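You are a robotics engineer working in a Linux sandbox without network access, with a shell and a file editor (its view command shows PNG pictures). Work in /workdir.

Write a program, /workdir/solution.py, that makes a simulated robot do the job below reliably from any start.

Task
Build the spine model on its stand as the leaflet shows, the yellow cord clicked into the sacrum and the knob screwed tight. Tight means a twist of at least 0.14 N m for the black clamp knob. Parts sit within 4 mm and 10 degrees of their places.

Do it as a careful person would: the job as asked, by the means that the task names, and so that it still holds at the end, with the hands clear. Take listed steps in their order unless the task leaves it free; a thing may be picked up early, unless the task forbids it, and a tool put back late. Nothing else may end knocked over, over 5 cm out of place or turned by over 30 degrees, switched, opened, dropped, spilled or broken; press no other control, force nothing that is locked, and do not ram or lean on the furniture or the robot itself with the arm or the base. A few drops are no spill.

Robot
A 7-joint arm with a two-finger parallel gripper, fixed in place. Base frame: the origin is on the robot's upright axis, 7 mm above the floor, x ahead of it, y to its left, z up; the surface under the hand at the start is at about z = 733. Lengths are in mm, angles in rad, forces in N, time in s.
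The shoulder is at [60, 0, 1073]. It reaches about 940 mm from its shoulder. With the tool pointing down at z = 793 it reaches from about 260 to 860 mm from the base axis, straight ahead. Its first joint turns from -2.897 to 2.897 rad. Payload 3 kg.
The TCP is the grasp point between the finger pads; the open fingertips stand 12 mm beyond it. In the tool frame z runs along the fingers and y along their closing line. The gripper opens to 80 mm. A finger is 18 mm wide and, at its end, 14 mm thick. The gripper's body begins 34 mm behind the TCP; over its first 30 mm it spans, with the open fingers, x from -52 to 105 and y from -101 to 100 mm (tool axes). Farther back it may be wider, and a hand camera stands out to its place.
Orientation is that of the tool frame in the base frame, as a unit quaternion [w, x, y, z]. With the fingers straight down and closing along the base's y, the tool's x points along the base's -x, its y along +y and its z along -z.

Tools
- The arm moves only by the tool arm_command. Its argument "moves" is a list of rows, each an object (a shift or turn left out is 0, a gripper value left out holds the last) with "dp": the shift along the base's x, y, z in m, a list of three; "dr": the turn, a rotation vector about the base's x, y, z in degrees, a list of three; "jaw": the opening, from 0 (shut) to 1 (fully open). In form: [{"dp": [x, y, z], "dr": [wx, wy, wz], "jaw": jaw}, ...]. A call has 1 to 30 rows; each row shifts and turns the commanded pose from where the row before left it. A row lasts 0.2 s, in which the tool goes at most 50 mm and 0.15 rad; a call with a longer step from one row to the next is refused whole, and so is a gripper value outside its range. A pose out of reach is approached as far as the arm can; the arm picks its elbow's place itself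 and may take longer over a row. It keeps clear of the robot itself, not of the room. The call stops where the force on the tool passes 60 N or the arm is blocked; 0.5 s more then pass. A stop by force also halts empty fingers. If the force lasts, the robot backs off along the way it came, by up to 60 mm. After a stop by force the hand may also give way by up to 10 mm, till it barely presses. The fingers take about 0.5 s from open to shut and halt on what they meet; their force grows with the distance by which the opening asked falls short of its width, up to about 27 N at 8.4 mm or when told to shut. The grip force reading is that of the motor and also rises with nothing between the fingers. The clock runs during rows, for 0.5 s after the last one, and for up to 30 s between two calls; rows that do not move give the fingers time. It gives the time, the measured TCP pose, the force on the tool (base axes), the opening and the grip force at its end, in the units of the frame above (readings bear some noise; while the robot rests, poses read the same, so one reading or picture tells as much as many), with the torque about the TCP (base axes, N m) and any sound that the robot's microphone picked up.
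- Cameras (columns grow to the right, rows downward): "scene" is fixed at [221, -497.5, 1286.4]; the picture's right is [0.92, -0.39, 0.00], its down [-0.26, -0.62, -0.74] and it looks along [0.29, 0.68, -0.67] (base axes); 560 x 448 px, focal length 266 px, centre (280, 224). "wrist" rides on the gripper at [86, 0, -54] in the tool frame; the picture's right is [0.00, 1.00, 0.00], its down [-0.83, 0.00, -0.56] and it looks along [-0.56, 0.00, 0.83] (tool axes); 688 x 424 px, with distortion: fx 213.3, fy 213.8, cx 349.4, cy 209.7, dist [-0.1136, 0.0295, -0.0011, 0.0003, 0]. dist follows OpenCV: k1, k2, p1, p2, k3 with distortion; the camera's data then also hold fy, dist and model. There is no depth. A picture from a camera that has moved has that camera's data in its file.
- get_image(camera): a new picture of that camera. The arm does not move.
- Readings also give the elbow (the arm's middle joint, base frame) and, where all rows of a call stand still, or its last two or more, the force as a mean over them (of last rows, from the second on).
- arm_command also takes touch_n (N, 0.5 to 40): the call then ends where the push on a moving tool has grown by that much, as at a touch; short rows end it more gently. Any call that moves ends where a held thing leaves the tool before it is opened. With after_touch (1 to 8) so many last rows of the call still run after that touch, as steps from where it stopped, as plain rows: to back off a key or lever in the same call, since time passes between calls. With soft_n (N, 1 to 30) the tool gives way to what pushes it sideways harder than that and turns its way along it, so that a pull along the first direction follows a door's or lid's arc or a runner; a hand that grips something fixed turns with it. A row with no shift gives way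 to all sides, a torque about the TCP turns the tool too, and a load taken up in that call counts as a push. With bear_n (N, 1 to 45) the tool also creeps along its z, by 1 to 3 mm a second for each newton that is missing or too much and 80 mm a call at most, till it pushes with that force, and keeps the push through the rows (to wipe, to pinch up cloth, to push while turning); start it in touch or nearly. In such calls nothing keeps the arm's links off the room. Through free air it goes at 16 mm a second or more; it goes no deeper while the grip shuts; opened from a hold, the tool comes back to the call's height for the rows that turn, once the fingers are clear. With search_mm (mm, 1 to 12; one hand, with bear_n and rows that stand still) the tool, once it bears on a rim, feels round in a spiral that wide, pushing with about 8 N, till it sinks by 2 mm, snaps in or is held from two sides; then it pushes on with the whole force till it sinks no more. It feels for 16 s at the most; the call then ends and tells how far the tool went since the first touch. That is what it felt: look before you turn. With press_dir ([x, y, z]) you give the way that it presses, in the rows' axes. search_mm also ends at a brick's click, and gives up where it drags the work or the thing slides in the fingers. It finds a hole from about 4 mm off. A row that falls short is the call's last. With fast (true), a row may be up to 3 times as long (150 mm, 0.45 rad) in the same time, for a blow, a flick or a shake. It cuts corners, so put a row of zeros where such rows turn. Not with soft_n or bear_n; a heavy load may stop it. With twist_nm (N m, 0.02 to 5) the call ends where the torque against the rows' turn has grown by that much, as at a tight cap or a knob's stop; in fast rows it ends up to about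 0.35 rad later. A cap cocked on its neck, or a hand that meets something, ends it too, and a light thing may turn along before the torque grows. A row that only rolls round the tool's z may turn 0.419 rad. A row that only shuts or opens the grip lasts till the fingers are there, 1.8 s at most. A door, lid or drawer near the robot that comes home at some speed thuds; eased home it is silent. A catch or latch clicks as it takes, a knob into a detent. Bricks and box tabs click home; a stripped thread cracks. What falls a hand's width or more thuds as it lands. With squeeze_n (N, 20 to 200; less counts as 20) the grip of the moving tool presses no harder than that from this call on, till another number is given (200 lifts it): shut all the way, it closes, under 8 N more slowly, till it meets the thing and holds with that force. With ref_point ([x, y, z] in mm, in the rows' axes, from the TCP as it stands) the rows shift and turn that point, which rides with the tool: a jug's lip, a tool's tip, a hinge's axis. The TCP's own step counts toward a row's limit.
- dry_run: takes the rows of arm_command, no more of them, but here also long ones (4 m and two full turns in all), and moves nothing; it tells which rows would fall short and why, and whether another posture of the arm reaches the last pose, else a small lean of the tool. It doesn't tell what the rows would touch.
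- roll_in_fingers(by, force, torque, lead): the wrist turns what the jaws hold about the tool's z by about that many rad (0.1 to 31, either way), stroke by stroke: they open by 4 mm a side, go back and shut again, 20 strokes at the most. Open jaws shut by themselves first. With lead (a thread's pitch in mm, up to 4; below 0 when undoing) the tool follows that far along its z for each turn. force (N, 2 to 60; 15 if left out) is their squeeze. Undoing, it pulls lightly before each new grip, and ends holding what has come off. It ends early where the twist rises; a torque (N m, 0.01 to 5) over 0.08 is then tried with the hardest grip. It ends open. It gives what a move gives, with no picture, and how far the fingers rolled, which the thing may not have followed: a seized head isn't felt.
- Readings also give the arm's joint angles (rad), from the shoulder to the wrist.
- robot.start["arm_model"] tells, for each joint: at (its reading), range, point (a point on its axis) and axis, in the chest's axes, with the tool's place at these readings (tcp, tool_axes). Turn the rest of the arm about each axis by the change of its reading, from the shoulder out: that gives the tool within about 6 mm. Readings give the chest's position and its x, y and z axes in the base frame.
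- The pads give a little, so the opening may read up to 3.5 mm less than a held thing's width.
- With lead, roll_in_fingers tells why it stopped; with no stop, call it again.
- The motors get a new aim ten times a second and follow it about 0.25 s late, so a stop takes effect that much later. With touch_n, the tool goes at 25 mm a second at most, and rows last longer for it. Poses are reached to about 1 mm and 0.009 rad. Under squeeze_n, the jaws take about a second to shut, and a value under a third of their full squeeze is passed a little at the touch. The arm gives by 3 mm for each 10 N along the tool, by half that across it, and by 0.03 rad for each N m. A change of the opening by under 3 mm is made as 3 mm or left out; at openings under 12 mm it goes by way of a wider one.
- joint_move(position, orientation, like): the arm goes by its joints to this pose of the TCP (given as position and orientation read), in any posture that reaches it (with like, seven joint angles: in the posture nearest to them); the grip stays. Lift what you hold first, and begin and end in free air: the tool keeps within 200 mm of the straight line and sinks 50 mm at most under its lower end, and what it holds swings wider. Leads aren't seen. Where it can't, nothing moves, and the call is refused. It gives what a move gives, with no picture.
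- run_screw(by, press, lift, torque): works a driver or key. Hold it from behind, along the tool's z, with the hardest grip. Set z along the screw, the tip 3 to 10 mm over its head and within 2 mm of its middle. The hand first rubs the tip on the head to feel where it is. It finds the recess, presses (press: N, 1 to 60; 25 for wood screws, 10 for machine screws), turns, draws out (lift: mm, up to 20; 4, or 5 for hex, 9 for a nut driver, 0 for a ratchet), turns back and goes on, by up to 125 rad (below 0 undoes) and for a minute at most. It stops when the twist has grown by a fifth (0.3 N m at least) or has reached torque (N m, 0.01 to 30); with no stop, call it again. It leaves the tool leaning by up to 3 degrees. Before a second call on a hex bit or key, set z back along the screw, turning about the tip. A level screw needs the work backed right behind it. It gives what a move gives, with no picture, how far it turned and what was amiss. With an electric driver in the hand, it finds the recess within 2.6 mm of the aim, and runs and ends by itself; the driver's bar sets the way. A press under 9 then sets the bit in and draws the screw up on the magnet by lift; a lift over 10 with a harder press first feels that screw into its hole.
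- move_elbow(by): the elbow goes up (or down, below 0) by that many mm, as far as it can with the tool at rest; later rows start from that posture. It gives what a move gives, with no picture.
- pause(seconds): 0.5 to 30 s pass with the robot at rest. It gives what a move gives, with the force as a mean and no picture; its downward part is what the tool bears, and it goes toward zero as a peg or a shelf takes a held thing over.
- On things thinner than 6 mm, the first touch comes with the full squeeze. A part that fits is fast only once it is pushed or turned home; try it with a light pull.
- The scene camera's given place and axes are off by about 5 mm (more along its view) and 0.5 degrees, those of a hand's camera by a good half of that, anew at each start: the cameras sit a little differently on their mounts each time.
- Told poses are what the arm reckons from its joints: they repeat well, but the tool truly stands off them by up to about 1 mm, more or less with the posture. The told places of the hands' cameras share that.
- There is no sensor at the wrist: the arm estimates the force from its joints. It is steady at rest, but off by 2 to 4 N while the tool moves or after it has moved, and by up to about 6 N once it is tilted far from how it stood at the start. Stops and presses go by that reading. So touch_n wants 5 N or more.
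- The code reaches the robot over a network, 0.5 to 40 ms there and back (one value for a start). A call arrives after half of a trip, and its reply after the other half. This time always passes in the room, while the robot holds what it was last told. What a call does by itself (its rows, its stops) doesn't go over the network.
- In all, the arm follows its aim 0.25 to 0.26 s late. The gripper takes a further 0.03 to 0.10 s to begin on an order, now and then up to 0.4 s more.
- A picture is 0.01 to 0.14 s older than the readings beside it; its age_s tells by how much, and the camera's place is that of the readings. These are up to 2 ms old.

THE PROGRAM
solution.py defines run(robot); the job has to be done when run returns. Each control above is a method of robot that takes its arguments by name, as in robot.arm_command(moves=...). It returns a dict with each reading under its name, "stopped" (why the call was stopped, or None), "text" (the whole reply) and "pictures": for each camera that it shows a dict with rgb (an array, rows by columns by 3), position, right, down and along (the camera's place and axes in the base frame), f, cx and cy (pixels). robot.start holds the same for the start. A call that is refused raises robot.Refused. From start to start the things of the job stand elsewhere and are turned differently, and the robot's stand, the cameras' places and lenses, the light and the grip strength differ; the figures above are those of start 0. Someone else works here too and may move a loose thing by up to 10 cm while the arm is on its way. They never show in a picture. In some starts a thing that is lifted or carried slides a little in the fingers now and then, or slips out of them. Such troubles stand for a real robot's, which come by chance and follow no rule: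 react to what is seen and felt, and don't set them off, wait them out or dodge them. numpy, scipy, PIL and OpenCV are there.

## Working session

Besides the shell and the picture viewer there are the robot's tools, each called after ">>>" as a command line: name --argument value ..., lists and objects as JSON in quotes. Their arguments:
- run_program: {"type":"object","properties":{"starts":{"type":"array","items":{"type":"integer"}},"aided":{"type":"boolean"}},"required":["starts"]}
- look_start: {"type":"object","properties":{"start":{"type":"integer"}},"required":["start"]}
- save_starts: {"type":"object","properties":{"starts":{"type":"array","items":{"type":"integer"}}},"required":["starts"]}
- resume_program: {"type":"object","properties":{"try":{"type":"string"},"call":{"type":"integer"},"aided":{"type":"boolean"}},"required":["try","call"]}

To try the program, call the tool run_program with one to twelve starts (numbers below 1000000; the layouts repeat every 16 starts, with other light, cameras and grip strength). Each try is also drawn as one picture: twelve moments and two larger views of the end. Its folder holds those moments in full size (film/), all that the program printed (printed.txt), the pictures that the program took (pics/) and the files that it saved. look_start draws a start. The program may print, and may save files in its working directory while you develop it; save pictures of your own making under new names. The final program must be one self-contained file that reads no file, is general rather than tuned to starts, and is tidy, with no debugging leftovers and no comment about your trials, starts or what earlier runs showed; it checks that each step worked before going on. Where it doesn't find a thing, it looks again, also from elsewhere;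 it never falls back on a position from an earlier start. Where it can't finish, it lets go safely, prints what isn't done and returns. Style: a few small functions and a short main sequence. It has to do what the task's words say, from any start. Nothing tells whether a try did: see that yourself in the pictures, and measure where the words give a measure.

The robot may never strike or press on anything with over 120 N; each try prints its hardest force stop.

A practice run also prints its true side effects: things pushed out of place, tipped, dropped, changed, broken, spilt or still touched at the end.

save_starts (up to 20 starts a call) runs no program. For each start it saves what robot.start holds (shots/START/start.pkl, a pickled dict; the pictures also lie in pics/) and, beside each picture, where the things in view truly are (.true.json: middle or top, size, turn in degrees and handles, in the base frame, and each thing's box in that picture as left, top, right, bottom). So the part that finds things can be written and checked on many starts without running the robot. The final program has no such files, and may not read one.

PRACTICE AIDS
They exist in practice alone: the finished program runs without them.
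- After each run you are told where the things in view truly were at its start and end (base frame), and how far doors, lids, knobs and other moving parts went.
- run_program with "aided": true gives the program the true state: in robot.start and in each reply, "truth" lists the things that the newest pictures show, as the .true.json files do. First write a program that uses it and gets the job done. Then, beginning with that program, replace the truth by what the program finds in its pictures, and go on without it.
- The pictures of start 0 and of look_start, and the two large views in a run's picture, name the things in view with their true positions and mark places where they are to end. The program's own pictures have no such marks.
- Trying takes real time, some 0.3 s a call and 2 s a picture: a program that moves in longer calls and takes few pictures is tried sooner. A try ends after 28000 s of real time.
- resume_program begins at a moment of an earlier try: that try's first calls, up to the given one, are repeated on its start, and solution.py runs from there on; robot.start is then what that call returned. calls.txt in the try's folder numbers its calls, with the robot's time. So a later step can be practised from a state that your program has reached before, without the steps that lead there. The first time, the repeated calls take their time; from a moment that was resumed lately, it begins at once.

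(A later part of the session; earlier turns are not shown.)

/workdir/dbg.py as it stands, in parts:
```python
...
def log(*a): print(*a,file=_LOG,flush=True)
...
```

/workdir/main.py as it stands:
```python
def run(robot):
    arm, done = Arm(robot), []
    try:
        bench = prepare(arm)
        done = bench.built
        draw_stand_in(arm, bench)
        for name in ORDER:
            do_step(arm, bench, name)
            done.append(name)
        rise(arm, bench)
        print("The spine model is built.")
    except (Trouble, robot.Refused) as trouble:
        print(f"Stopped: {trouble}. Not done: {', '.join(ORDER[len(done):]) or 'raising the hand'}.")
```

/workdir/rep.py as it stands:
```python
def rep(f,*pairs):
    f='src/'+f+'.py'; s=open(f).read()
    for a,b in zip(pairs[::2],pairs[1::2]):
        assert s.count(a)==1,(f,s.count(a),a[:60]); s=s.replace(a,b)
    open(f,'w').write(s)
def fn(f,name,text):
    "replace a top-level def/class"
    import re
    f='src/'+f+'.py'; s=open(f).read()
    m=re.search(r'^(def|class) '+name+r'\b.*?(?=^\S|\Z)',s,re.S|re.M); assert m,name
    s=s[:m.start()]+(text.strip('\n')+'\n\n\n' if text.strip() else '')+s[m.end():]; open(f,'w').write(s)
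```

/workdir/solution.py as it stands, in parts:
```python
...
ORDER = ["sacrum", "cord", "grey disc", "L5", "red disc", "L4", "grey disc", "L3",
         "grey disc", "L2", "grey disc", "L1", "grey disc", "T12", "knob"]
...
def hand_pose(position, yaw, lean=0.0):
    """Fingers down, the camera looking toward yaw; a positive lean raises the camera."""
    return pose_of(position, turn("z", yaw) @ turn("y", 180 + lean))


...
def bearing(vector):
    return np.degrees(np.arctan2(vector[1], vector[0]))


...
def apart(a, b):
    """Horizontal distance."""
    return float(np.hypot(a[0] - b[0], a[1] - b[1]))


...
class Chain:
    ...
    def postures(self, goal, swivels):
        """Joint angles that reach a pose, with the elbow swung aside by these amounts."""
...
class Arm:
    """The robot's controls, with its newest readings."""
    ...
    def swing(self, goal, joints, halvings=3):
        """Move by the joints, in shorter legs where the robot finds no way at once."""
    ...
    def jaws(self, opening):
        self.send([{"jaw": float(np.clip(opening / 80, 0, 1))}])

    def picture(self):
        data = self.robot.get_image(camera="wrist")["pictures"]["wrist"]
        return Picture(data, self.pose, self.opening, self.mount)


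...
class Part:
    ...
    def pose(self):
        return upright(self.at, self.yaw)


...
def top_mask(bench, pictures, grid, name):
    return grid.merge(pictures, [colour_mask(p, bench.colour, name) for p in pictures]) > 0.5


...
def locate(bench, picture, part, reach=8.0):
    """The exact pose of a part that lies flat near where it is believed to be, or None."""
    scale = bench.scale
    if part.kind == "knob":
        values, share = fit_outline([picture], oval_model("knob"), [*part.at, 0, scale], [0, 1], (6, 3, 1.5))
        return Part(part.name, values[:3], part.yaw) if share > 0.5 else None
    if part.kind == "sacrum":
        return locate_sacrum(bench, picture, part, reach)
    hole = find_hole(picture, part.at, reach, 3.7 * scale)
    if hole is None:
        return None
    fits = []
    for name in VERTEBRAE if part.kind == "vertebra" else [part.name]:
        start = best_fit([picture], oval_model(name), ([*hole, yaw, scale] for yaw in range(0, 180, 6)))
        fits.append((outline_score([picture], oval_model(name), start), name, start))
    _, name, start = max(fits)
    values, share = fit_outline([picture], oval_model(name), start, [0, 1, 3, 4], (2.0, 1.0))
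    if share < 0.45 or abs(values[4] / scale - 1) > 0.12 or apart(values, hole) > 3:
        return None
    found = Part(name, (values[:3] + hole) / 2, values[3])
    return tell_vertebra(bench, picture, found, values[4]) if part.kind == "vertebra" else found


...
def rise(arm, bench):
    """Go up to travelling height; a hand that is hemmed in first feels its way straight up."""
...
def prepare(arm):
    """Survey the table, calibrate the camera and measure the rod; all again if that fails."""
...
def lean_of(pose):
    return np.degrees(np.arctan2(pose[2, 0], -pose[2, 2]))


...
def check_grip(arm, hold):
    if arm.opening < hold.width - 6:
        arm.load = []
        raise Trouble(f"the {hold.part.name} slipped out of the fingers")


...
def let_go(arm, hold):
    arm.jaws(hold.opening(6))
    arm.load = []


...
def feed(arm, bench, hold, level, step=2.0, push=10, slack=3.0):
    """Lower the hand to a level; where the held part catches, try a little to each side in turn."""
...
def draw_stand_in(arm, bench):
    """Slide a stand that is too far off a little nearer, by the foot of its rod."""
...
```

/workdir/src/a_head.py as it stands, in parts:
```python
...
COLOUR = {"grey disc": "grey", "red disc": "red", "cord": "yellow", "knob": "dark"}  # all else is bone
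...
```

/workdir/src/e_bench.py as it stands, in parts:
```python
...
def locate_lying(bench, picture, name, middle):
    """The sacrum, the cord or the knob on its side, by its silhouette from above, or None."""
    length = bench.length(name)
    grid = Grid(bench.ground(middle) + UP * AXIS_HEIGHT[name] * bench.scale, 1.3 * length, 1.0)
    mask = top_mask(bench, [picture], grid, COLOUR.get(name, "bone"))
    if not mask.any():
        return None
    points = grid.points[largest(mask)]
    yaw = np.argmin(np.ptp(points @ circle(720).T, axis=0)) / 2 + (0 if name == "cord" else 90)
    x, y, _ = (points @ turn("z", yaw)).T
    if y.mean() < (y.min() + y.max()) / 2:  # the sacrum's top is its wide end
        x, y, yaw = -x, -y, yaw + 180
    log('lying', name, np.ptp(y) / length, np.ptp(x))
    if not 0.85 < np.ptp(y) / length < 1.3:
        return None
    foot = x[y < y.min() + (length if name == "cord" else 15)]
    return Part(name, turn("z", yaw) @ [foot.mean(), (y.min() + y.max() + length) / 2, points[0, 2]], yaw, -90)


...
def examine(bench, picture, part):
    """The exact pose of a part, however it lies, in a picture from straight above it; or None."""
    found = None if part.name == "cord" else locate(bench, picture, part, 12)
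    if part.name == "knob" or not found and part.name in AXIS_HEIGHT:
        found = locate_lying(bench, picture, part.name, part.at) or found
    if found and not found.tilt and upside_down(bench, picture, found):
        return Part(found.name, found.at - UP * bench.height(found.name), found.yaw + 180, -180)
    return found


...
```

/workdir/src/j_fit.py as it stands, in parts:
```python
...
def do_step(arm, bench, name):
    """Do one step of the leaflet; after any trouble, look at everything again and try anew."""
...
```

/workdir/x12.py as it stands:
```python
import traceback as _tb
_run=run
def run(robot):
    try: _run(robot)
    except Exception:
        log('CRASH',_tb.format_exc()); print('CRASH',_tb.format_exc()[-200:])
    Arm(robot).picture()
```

```bash
cd /workdir; python3 - <<'E'
from rep import *
rep('e_bench','''part.yaw) if share > 0.5''','''part.yaw) if share > 0.6''',
'''    if part.name == "knob" or not found and part.name in AXIS_HEIGHT:
        found = locate_lying(bench, picture, part.name, part.at) or found
    if found and not found.tilt and upside_down''','''    if not found and part.name in AXIS_HEIGHT:
        return locate_lying(bench, picture, part.name, part.at)
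    if found and upside_down''',
'''    mask = top_mask(bench, [picture], grid, COLOUR.get(name, "bone"))
''','''    mask = top_mask(bench, [picture], grid, COLOUR.get(name, "bone")) & ~top_mask(bench, [picture], grid, "table")
''','if not 0.85 < np.ptp(y) / length < 1.3:','if not -8 < np.ptp(y) - length < 18:')
E
cat > x14.py <<'E'
_rng=np.random.default_rng(int(os.getcwd().split('start')[-1])+SEED); _dropped=set(); _put_on=put_on
def _truth(arm):
    arm.picture(); return [(t['name'][:8],[int(c) for c in t['centre']],int(t['yaw']),t['tilt']) for t in _TRUTH['t'] or [] if t['tilt']>3 and 'leaf' not in t['name']]
def put_on(arm,bench,hold):
    key=len(bench.built),hold.part.name
    if key not in _dropped and hold.part.kind in DROP:
        _dropped.add(key); rise(arm,bench)
        f=_rng.uniform(0.2,0.75); at=arm.pose[:3,3]*(1-f)+bench.tip*f
        if apart(at,bench.tip)<130: at=arm.pose[:3,3].copy()
        at[2]=arm.pose[2,3]+20; az=bearing(at-arm.chain.shoulder)
        for _ in range(20):
            g=hand_pose(at,az+_rng.uniform(-60,60),np.clip(lean_of(arm.pose)+_rng.uniform(-1,1)*TILT,-50,65)); q=arm.chain.postures(g,[0])
            if len(q): arm.swing(g,q[0]); break
        arm.jaws(80); arm.jaws(0); log('DROPPED',hold.part.name,at.round(),_truth(arm)); check_grip(arm,hold)
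    _put_on(arm,bench,hold)
_do_step=do_step
def print(*a): log('PRINT',*a)
def run(robot):
    arm=Arm(robot); bench=prepare(arm); draw_stand_in(arm,bench)
    ORDER[:]=[ORDER[i] for i in STEPS]
    for name in list(ORDER):
        try: do_step(arm,bench,name); bench.built.append(name); log('DONE',name)
        except Trouble as t:
            log('FAILED',name,t); del ORDER[len(bench.built)]
            if name=='sacrum': break
def screw_knob(arm,bench,hold):
    feed(arm, bench, hold, hold.to_goal.poses[0][2, 3], 1.5, 8, 5.5); let_go(arm,hold); log('KNOBON',_truth(arm)); raise SystemError
E
cat > mk.sh <<'E'
#!/bin/bash
# mk.sh ["settings" experiment.py]
cd /workdir; (cat src/*.py main.py dbg.py; echo "import os; $1"; [ -n "$2" ] && cat $2; cat x12.py) > solution.py; python3 -c "import ast;ast.parse(open('solution.py').read())"
E
chmod +x mk.sh; ./mk.sh "SEED=0; TILT=50; DROP=('sacrum','cord','disc','vertebra','knob'); STEPS=(0,1,2,3,14)" x14.py
```

```text
(no output)
```

>>> run_program --starts '[0,5,10,13]' --aided true

```text
start 0: the program crashed; ended at 0 s after 0 calls; force stops 0; side effects: none; picture: runs/025_start0/film.png
truly, at the start (base frame, mm): model stand middle [476.0, -76.0, 881.0], turned 113.0 degrees; model sacrum middle [695.0, 102.0, 758.0], turned 25.0 degrees; grey spinal disc middle [583.0, -302.0, 738.0], turned 54.0 degrees; red tipped vertebra middle [691.0, 583.0, 748.0], turned -140.0 degrees; red spinal disc middle [522.0, 139.0, 738.0], turned 126.0 degrees; orange tipped vertebra middle [374.0, 278.0, 748.0], turned -131.0 degrees; grey spinal disc middle [747.0, -256.0, 738.0], turned 84.0 degrees; green tipped vertebra middle [735.0, 262.0, 748.0], turned -48.0 degrees; grey spinal disc middle [443.0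, -224.0, 738.0], turned -115.0 degrees; blue tipped vertebra middle [875.0, -210.0, 748.0], turned -152.0 degrees; grey spinal disc middle [721.0, -66.0, 738.0], turned 148.0 degrees; purple tipped vertebra middle [355.0, 485.0, 748.0], turned -48.0 degrees; grey spinal disc middle [794.0, 8.0, 738.0], turned -26.0 degrees; black tipped vertebra middle [619.0, 386.0, 748.0], turned 32.0 degrees; yellow spinal cord rod middle [798.0, -147.0, 861.0], turned 13.0 degrees; black clamp knob middle [811.0, -81.0, 742.0], turned -99.0 degrees
truly, at the end (base frame, mm): model stand middle [476.0, -76.0, 881.0], turned 113.0 degrees; model sacrum middle [695.0, 102.0, 758.0], turned 25.0 degrees; grey spinal disc middle [583.0, -302.0, 738.0], turned 54.0 degrees; red tipped vertebra middle [691.0, 583.0, 748.0], turned -140.0 degrees; red spinal disc middle [522.0, 139.0, 738.0], turned 126.0 degrees; orange tipped vertebra middle [374.0, 278.0, 748.0], turned -131.0 degrees; grey spinal disc middle [747.0, -256.0, 738.0], turned 84.0 degrees; green tipped vertebra middle [735.0, 262.0, 748.0], turned -48.0 degrees; grey spinal disc middle [443.0, -224.0, 738.0], turned -115.0 degrees; blue tipped vertebra middle [875.0, -210.0, 748.0], turned -152.0 degrees; grey spinal disc middle [721.0, -66.0, 738.0], turned 148.0 degrees; purple tipped vertebra middle [355.0, 485.0, 748.0], turned -48.0 degrees; grey spinal disc middle [794.0, 8.0, 738.0], turned -26.0 degrees; black tipped vertebra middle [619.0, 386.0, 748.0], turned 32.0 degrees; yellow spinal cord rod middle [798.0, -147.0, 861.0], turned 13.0 degrees; black clamp knob middle [811.0, -81.0, 742.0], turned -99.0 degrees
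Traceback (most recent call last):
  File "solution.py", line 1891, in run
    try: _run(robot)
         ~~~~^^^^^^^
  File "solution.py", line 1879, in run
    arm=Arm(robot); bench=prepare(arm); draw_stand_in(arm,bench)
  File "solution.py", line 460, in __init__
    self.note(robot.start)
    ~~~~~~~~~^^^^^^^^^^^^^
  File "solution.py", line 1848, in _n
    log("   >",_CALLS[0],r["time"],'(%d)'%(_tm.time()-_T0),r['position'],'F',r['force'],'Mz',r['moment'][2],'w',r['gripper_width'],'q',self.joints,extra or '')
    ~~~^^^^^^^^^^^^^^^^^^^^^^^^^^^^^^^^^^^^^^^^^^^^^^^^^^^^^^^^^^^^^^^^^^^^^^^^^^^^^^^^^^^^^^^^^^^^^^^^^^^^^^^^^^^^^^^^^^^^^^^^^^^^^^^^^^^^^^^^^^^^^^^^^^^^^^^^
  File "solution.py", line 1834, in log
    def log(*a): print(*a,file=_LOG,flush=True)
                 ~~~~~^^^^^^^^^^^^^^^^^^^^^^^^^
TypeError: print() got an unexpected keyword argument 'file'

During handling of the above exception, another exception occurred:

Traceback (most recent call last):
  File "solution.py", line 1893, in run
    log('CRASH',_tb.format_exc()); print('CRASH',_tb.format_exc()[-200:])
    ~~~^^^^^^^^^^^^^^^^^^^^^^^^^^
  File "solution.py", line 1834, in log
    def log(*a): print(*a,file=_LOG,flush=True)
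                 ~~~~~^^^^^^^^^^^^^^^^^^^^^^^^^
TypeError: print() got an unexpected keyword argument 'file'

start 5: the program crashed; ended at 0 s after 0 calls; force stops 0; side effects: none; picture: runs/025_start5/film.png
truly, at the start (base frame, mm): model stand middle [710.0, -41.0, 896.0], turned -68.0 degrees; model sacrum middle [594.0, 190.0, 768.0], turned 97.0 degrees; grey spinal disc middle [571.0, -495.0, 747.0], turned 128.0 degrees; red tipped vertebra middle [699.0, 441.0, 758.0], turned 87.0 degrees; red spinal disc middle [520.0, -139.0, 747.0], turned -175.0 degrees; orange tipped vertebra middle [462.0, 213.0, 758.0], turned 41.0 degrees; grey spinal disc middle [408.0, -152.0, 747.0], turned -171.0 degrees; green tipped vertebra middle [724.0, 281.0, 758.0], turned -148.0 degrees; grey spinal disc middle [467.0, -215.0, 747.0], turned -141.0 degrees; blue tipped vertebra middle [639.0, -218.0, 758.0], turned -60.0 degrees; grey spinal disc middle [667.0, -438.0, 747.0], turned 15.0 degrees; purple tipped vertebra middle [777.0, 154.0, 758.0], turned -94.0 degrees; grey spinal disc middle [835.0, -413.0, 747.0], turned 122.0 degrees; black tipped vertebra middle [446.0, 19.0, 758.0], turned -14.0 degrees; yellow spinal cord rod middle [749.0, -282.0, 875.0], turned 5.0 degrees; black clamp knob middle [690.0, -350.0, 751.0], turned -65.0 degrees
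truly, at the end (base frame, mm): model stand middle [710.0, -41.0, 896.0], turned -68.0 degrees; model sacrum middle [594.0, 190.0, 768.0], turned 97.0 degrees; grey spinal disc middle [571.0, -495.0, 747.0], turned 128.0 degrees; red tipped vertebra middle [699.0, 441.0, 758.0], turned 87.0 degrees; red spinal disc middle [520.0, -139.0, 747.0], turned -175.0 degrees; orange tipped vertebra middle [462.0, 213.0, 758.0], turned 41.0 degrees; grey spinal disc middle [408.0, -152.0, 747.0], turned -171.0 degrees; green tipped vertebra middle [724.0, 281.0, 758.0], turned -148.0 degrees; grey spinal disc middle [467.0, -215.0, 747.0], turned -141.0 degrees; blue tipped vertebra middle [639.0, -218.0, 758.0], turned -60.0 degrees; grey spinal disc middle [667.0, -438.0, 747.0], turned 15.0 degrees; purple tipped vertebra middle [777.0, 154.0, 758.0], turned -94.0 degrees; grey spinal disc middle [835.0, -413.0, 747.0], turned 122.0 degrees; black tipped vertebra middle [446.0, 19.0, 758.0], turned -14.0 degrees; yellow spinal cord rod middle [749.0, -282.0, 875.0], turned 5.0 degrees; black clamp knob middle [690.0, -350.0, 751.0], turned -65.0 degrees
Traceback (most recent call last):
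  File "solution.py", line 1891, in run
    try: _run(robot)
         ~~~~^^^^^^^
  File "solution.py", line 1879, in run
    arm=Arm(robot); bench=prepare(arm); draw_stand_in(arm,bench)
  File "solution.py", line 460, in __init__
    self.note(robot.start)
    ~~~~~~~~~^^^^^^^^^^^^^
  File "solution.py", line 1848, in _n
    log("   >",_CALLS[0],r["time"],'(%d)'%(_tm.time()-_T0),r['position'],'F',r['force'],'Mz',r['moment'][2],'w',r['gripper_width'],'q',self.joints,extra or '')
    ~~~^^^^^^^^^^^^^^^^^^^^^^^^^^^^^^^^^^^^^^^^^^^^^^^^^^^^^^^^^^^^^^^^^^^^^^^^^^^^^^^^^^^^^^^^^^^^^^^^^^^^^^^^^^^^^^^^^^^^^^^^^^^^^^^^^^^^^^^^^^^^^^^^^^^^^^^^
  File "solution.py", line 1834, in log
    def log(*a): print(*a,file=_LOG,flush=True)
                 ~~~~~^^^^^^^^^^^^^^^^^^^^^^^^^
TypeError: print() got an unexpected keyword argument 'file'

During handling of the above exception, another exception occurred:

Traceback (most recent call last):
  File "solution.py", line 1893, in run
    log('CRASH',_tb.format_exc()); print('CRASH',_tb.format_exc()[-200:])
    ~~~^^^^^^^^^^^^^^^^^^^^^^^^^^
  File "solution.py", line 1834, in log
    def log(*a): print(*a,file=_LOG,flush=True)
                 ~~~~~^^^^^^^^^^^^^^^^^^^^^^^^^
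TypeError: print() got an unexpected keyword argument 'file'

start 10: the program crashed; ended at 0 s after 0 calls; force stops 0; side effects: none; picture: runs/025_start10/film.png
truly, at the start (base frame, mm): model stand middle [475.0, 116.0, 880.0], turned 121.0 degrees; model sacrum middle [336.0, 582.0, 765.0], turned 66.0 degrees; grey spinal disc middle [795.0, 325.0, 746.0], turned -161.0 degrees; red tipped vertebra middle [556.0, 546.0, 756.0], turned 115.0 degrees; red spinal disc middle [669.0, 19.0, 746.0], turned 5.0 degrees; orange tipped vertebra middle [293.0, 330.0, 756.0], turned 87.0 degrees; grey spinal disc middle [579.0, -25.0, 746.0], turned -35.0 degrees; green tipped vertebra middle [630.0, 139.0, 756.0], turned 132.0 degrees; grey spinal disc middle [555.0, 365.0, 746.0], turned 158.0 degrees; blue tipped vertebra middle [620.0, -104.0, 756.0], turned -166.0 degrees; grey spinal disc middle [492.0, -229.0, 746.0], turned -95.0 degrees; purple tipped vertebra middle [557.0, 661.0, 756.0], turned 8.0 degrees; grey spinal disc middle [795.0, -39.0, 746.0], turned 111.0 degrees; black tipped vertebra middle [450.0, 452.0, 756.0], turned -100.0 degrees; yellow spinal cord rod middle [721.0, -33.0, 861.0], turned 11.0 degrees; black clamp knob middle [810.0, -101.0, 750.0], turned -138.0 degrees
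truly, at the end (base frame, mm): model stand middle [475.0, 116.0, 880.0], turned 121.0 degrees; model sacrum middle [336.0, 582.0, 765.0], turned 66.0 degrees; grey spinal disc middle [795.0, 325.0, 746.0], turned -161.0 degrees; red tipped vertebra middle [556.0, 546.0, 756.0], turned 115.0 degrees; red spinal disc middle [669.0, 19.0, 746.0], turned 5.0 degrees; orange tipped vertebra middle [293.0, 330.0, 756.0], turned 87.0 degrees; grey spinal disc middle [579.0, -25.0, 746.0], turned -35.0 degrees; green tipped vertebra middle [630.0, 139.0, 756.0], turned 132.0 degrees; grey spinal disc middle [555.0, 365.0, 746.0], turned 158.0 degrees; blue tipped vertebra middle [620.0, -104.0, 756.0], turned -166.0 degrees; grey spinal disc middle [492.0, -229.0, 746.0], turned -95.0 degrees; purple tipped vertebra middle [557.0, 661.0, 756.0], turned 8.0 degrees; grey spinal disc middle [795.0, -39.0, 746.0], turned 111.0 degrees; black tipped vertebra middle [450.0, 452.0, 756.0], turned -100.0 degrees; yellow spinal cord rod middle [721.0, -33.0, 861.0], turned 11.0 degrees; black clamp knob middle [810.0, -101.0, 750.0], turned -138.0 degrees
Traceback (most recent call last):
  File "solution.py", line 1891, in run
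    try: _run(robot)
         ~~~~^^^^^^^
  File "solution.py", line 1879, in run
    arm=Arm(robot); bench=prepare(arm); draw_stand_in(arm,bench)
  File "solution.py", line 460, in __init__
    self.note(robot.start)
    ~~~~~~~~~^^^^^^^^^^^^^
  File "solution.py", line 1848, in _n
    log("   >",_CALLS[0],r["time"],'(%d)'%(_tm.time()-_T0),r['position'],'F',r['force'],'Mz',r['moment'][2],'w',r['gripper_width'],'q',self.joints,extra or '')
    ~~~^^^^^^^^^^^^^^^^^^^^^^^^^^^^^^^^^^^^^^^^^^^^^^^^^^^^^^^^^^^^^^^^^^^^^^^^^^^^^^^^^^^^^^^^^^^^^^^^^^^^^^^^^^^^^^^^^^^^^^^^^^^^^^^^^^^^^^^^^^^^^^^^^^^^^^^^
  File "solution.py", line 1834, in log
    def log(*a): print(*a,file=_LOG,flush=True)
                 ~~~~~^^^^^^^^^^^^^^^^^^^^^^^^^
TypeError: print() got an unexpected keyword argument 'file'

During handling of the above exception, another exception occurred:

Traceback (most recent call last):
  File "solution.py", line 1893, in run
    log('CRASH',_tb.format_exc()); print('CRASH',_tb.format_exc()[-200:])
    ~~~^^^^^^^^^^^^^^^^^^^^^^^^^^
  File "solution.py", line 1834, in log
    def log(*a): print(*a,file=_LOG,flush=True)
                 ~~~~~^^^^^^^^^^^^^^^^^^^^^^^^^
TypeError: print() got an unexpected keyword argument 'file'

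start 13: the program crashed; ended at 0 s after 0 calls; force stops 0; side effects: none; picture: runs/025_start13/film.png
truly, at the start (base frame, mm): model stand middle [649.0, 158.0, 882.0], turned -69.0 degrees; model sacrum middle [418.0, -27.0, 764.0], turned 71.0 degrees; grey spinal disc middle [518.0, 142.0, 745.0], turned 8.0 degrees; red tipped vertebra middle [601.0, 551.0, 755.0], turned -130.0 degrees; red spinal disc middle [625.0, -17.0, 745.0], turned 112.0 degrees; orange tipped vertebra middle [428.0, 114.0, 755.0], turned 85.0 degrees; grey spinal disc middle [838.0, -134.0, 745.0], turned 20.0 degrees; green tipped vertebra middle [706.0, 382.0, 755.0], turned 81.0 degrees; grey spinal disc middle [647.0, -240.0, 745.0], turned 26.0 degrees; blue tipped vertebra middle [815.0, -6.0, 755.0], turned -45.0 degrees; grey spinal disc middle [647.0, -356.0, 745.0], turned 78.0 degrees; purple tipped vertebra middle [312.0, 250.0, 755.0], turned -2.0 degrees; grey spinal disc middle [748.0, -234.0, 745.0], turned 123.0 degrees; black tipped vertebra middle [445.0, 537.0, 755.0], turned 149.0 degrees; yellow spinal cord rod middle [742.0, -123.0, 863.0], turned 12.0 degrees; black clamp knob middle [615.0, -138.0, 749.0], turned -77.0 degrees
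truly, at the end (base frame, mm): model stand middle [649.0, 158.0, 882.0], turned -69.0 degrees; model sacrum middle [418.0, -27.0, 764.0], turned 71.0 degrees; grey spinal disc middle [518.0, 142.0, 745.0], turned 8.0 degrees; red tipped vertebra middle [601.0, 551.0, 755.0], turned -130.0 degrees; red spinal disc middle [625.0, -17.0, 745.0], turned 112.0 degrees; orange tipped vertebra middle [428.0, 114.0, 755.0], turned 85.0 degrees; grey spinal disc middle [838.0, -134.0, 745.0], turned 20.0 degrees; green tipped vertebra middle [706.0, 382.0, 755.0], turned 81.0 degrees; grey spinal disc middle [647.0, -240.0, 745.0], turned 26.0 degrees; blue tipped vertebra middle [815.0, -6.0, 755.0], turned -45.0 degrees; grey spinal disc middle [647.0, -356.0, 745.0], turned 78.0 degrees; purple tipped vertebra middle [312.0, 250.0, 755.0], turned -2.0 degrees; grey spinal disc middle [748.0, -234.0, 745.0], turned 123.0 degrees; black tipped vertebra middle [445.0, 537.0, 755.0], turned 149.0 degrees; yellow spinal cord rod middle [742.0, -123.0, 863.0], turned 12.0 degrees; black clamp knob middle [615.0, -138.0, 749.0], turned -77.0 degrees
Traceback (most recent call last):
  File "solution.py", line 1891, in run
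    try: _run(robot)
         ~~~~^^^^^^^
  File "solution.py", line 1879, in run
    arm=Arm(robot); bench=prepare(arm); draw_stand_in(arm,bench)
  File "solution.py", line 460, in __init__
    self.note(robot.start)
    ~~~~~~~~~^^^^^^^^^^^^^
  File "solution.py", line 1848, in _n
    log("   >",_CALLS[0],r["time"],'(%d)'%(_tm.time()-_T0),r['position'],'F',r['force'],'Mz',r['moment'][2],'w',r['gripper_width'],'q',self.joints,extra or '')
    ~~~^^^^^^^^^^^^^^^^^^^^^^^^^^^^^^^^^^^^^^^^^^^^^^^^^^^^^^^^^^^^^^^^^^^^^^^^^^^^^^^^^^^^^^^^^^^^^^^^^^^^^^^^^^^^^^^^^^^^^^^^^^^^^^^^^^^^^^^^^^^^^^^^^^^^^^^^
  File "solution.py", line 1834, in log
    def log(*a): print(*a,file=_LOG,flush=True)
                 ~~~~~^^^^^^^^^^^^^^^^^^^^^^^^^
TypeError: print() got an unexpected keyword argument 'file'

During handling of the above exception, another exception occurred:

Traceback (most recent call last):
  File "solution.py", line 1893, in run
    log('CRASH',_tb.format_exc()); print('CRASH',_tb.format_exc()[-200:])
    ~~~^^^^^^^^^^^^^^^^^^^^^^^^^^
  File "solution.py", line 1834, in log
    def log(*a): print(*a,file=_LOG,flush=True)
                 ~~~~~^^^^^^^^^^^^^^^^^^^^^^^^^
TypeError: print() got an unexpected keyword argument 'file'
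```

```bash
cd /workdir && cat dbg.py && cat x14.py && cat mk.sh && cat x12.py && wc -l src/*.py main.py
```

```text
import pickle as _pk, time as _tm
np.set_printoptions(precision=2,suppress=True,linewidth=220)
_CALLS=[-1]; _PICS=[]; _LOG=open('log.txt','w'); _T0=_tm.time(); _TRUTH={}
def log(*a): print(*a,file=_LOG,flush=True)
def _picture(self):
    _CALLS[0]+=1
    o=self.robot.get_image(camera="wrist"); data=o["pictures"]["wrist"]; _TRUTH['t']=o.get('truth')
    _PICS.append(dict(data={k:v for k,v in data.items() if k!='rgb'},tool=self.pose,opening=self.opening,mount=self.mount.copy(),truth=o.get('truth')))
    _pk.dump(_PICS,open('pics.pkl','wb')); log('   pic',len(_PICS)-1)
    p=Picture(data,self.pose,self.opening,self.mount); p.n=len(_PICS)-1
    return p
Arm.picture=_picture
_note=Arm.note
def _n(self,r):
    _CALLS[0]+=1
    _note(self,r)
    extra={k:(v if not isinstance(v,str) else v[:70]) for k,v in r.items() if k not in('time','position','force','moment','gripper_width','finger_force','stopped','text','pictures','truth','orientation','joint angles','elbow','chest position','chest axes','arm_model','mean force') and not k.startswith('joints')}
    log("   >",_CALLS[0],r["time"],'(%d)'%(_tm.time()-_T0),r['position'],'F',r['force'],'Mz',r['moment'][2],'w',r['gripper_width'],'q',self.joints,extra or '')
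    return r
Arm.note=_n
def save(arm,bench):
    log('STEP',len(bench.built),'call',_CALLS[0])
    d={k:v for k,v in bench.__dict__.items()}; d['loose']=[p.__dict__ for p in bench.loose]; d['stand']=[bench.stand.__dict__]
    _pk.dump(d,open('bench.pkl','wb')); _pk.dump((d,arm.mount),open('state%d.pkl'%_CALLS[0],'wb'))
def restore(robot,run,call):
    arm=Arm(robot); d,m=_pk.load(open(f'/workdir/runs/{run}/state{call}.pkl','rb')); arm.mount[:]=m; _CALLS[0]=call
    d['loose']=[Part(**p) for p in d['loose']]; d['stand']=Part(**d['stand'][0]); return arm,Bench(**d)
def knob_truth():
    return [(t['name'][:5],[int(c) for c in t['centre']],int(t['yaw']),t['tilt']) for t in _TRUTH['t'] or [] if 'knob' in t['name'] or 'stand' in t['name']]
_rng=np.random.default_rng(int(os.getcwd().split('start')[-1])+SEED); _dropped=set(); _put_on=put_on
def _truth(arm):
    arm.picture(); return [(t['name'][:8],[int(c) for c in t['centre']],int(t['yaw']),t['tilt']) for t in _TRUTH['t'] or [] if t['tilt']>3 and 'leaf' not in t['name']]
def put_on(arm,bench,hold):
    key=len(bench.built),hold.part.name
    if key not in _dropped and hold.part.kind in DROP:
        _dropped.add(key); rise(arm,bench)
        f=_rng.uniform(0.2,0.75); at=arm.pose[:3,3]*(1-f)+bench.tip*f
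        if apart(at,bench.tip)<130: at=arm.pose[:3,3].copy()
        at[2]=arm.pose[2,3]+20; az=bearing(at-arm.chain.shoulder)
        for _ in range(20):
            g=hand_pose(at,az+_rng.uniform(-60,60),np.clip(lean_of(arm.pose)+_rng.uniform(-1,1)*TILT,-50,65)); q=arm.chain.postures(g,[0])
            if len(q): arm.swing(g,q[0]); break
        arm.jaws(80); arm.jaws(0); log('DROPPED',hold.part.name,at.round(),_truth(arm)); check_grip(arm,hold)
    _put_on(arm,bench,hold)
_do_step=do_step
def print(*a): log('PRINT',*a)
def run(robot):
    arm=Arm(robot); bench=prepare(arm); draw_stand_in(arm,bench)
    ORDER[:]=[ORDER[i] for i in STEPS]
    for name in list(ORDER):
        try: do_step(arm,bench,name); bench.built.append(name); log('DONE',name)
        except Trouble as t:
            log('FAILED',name,t); del ORDER[len(bench.built)]
            if name=='sacrum': break
def screw_knob(arm,bench,hold):
    feed(arm, bench, hold, hold.to_goal.poses[0][2, 3], 1.5, 8, 5.5); let_go(arm,hold); log('KNOBON',_truth(arm)); raise SystemError
#!/bin/bash
# mk.sh ["settings" experiment.py]
cd /workdir; (cat src/*.py main.py dbg.py; echo "import os; $1"; [ -n "$2" ] && cat $2; cat x12.py) > solution.py; python3 -c "import ast;ast.parse(open('solution.py').read())"
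import traceback as _tb
_run=run
def run(robot):
    try: _run(robot)
    except Exception:
        log('CRASH',_tb.format_exc()); print('CRASH',_tb.format_exc()[-200:])
    Arm(robot).picture()
  101 src/a_head.py
  101 src/b_kin.py
  248 src/c_vis.py
   71 src/d_arm.py
  356 src/e_bench.py
  141 src/f_plan.py
  130 src/g_survey.py
  115 src/h_find.py
  266 src/i_hold.py
  286 src/j_fit.py
   13 main.py
 1828 total
```

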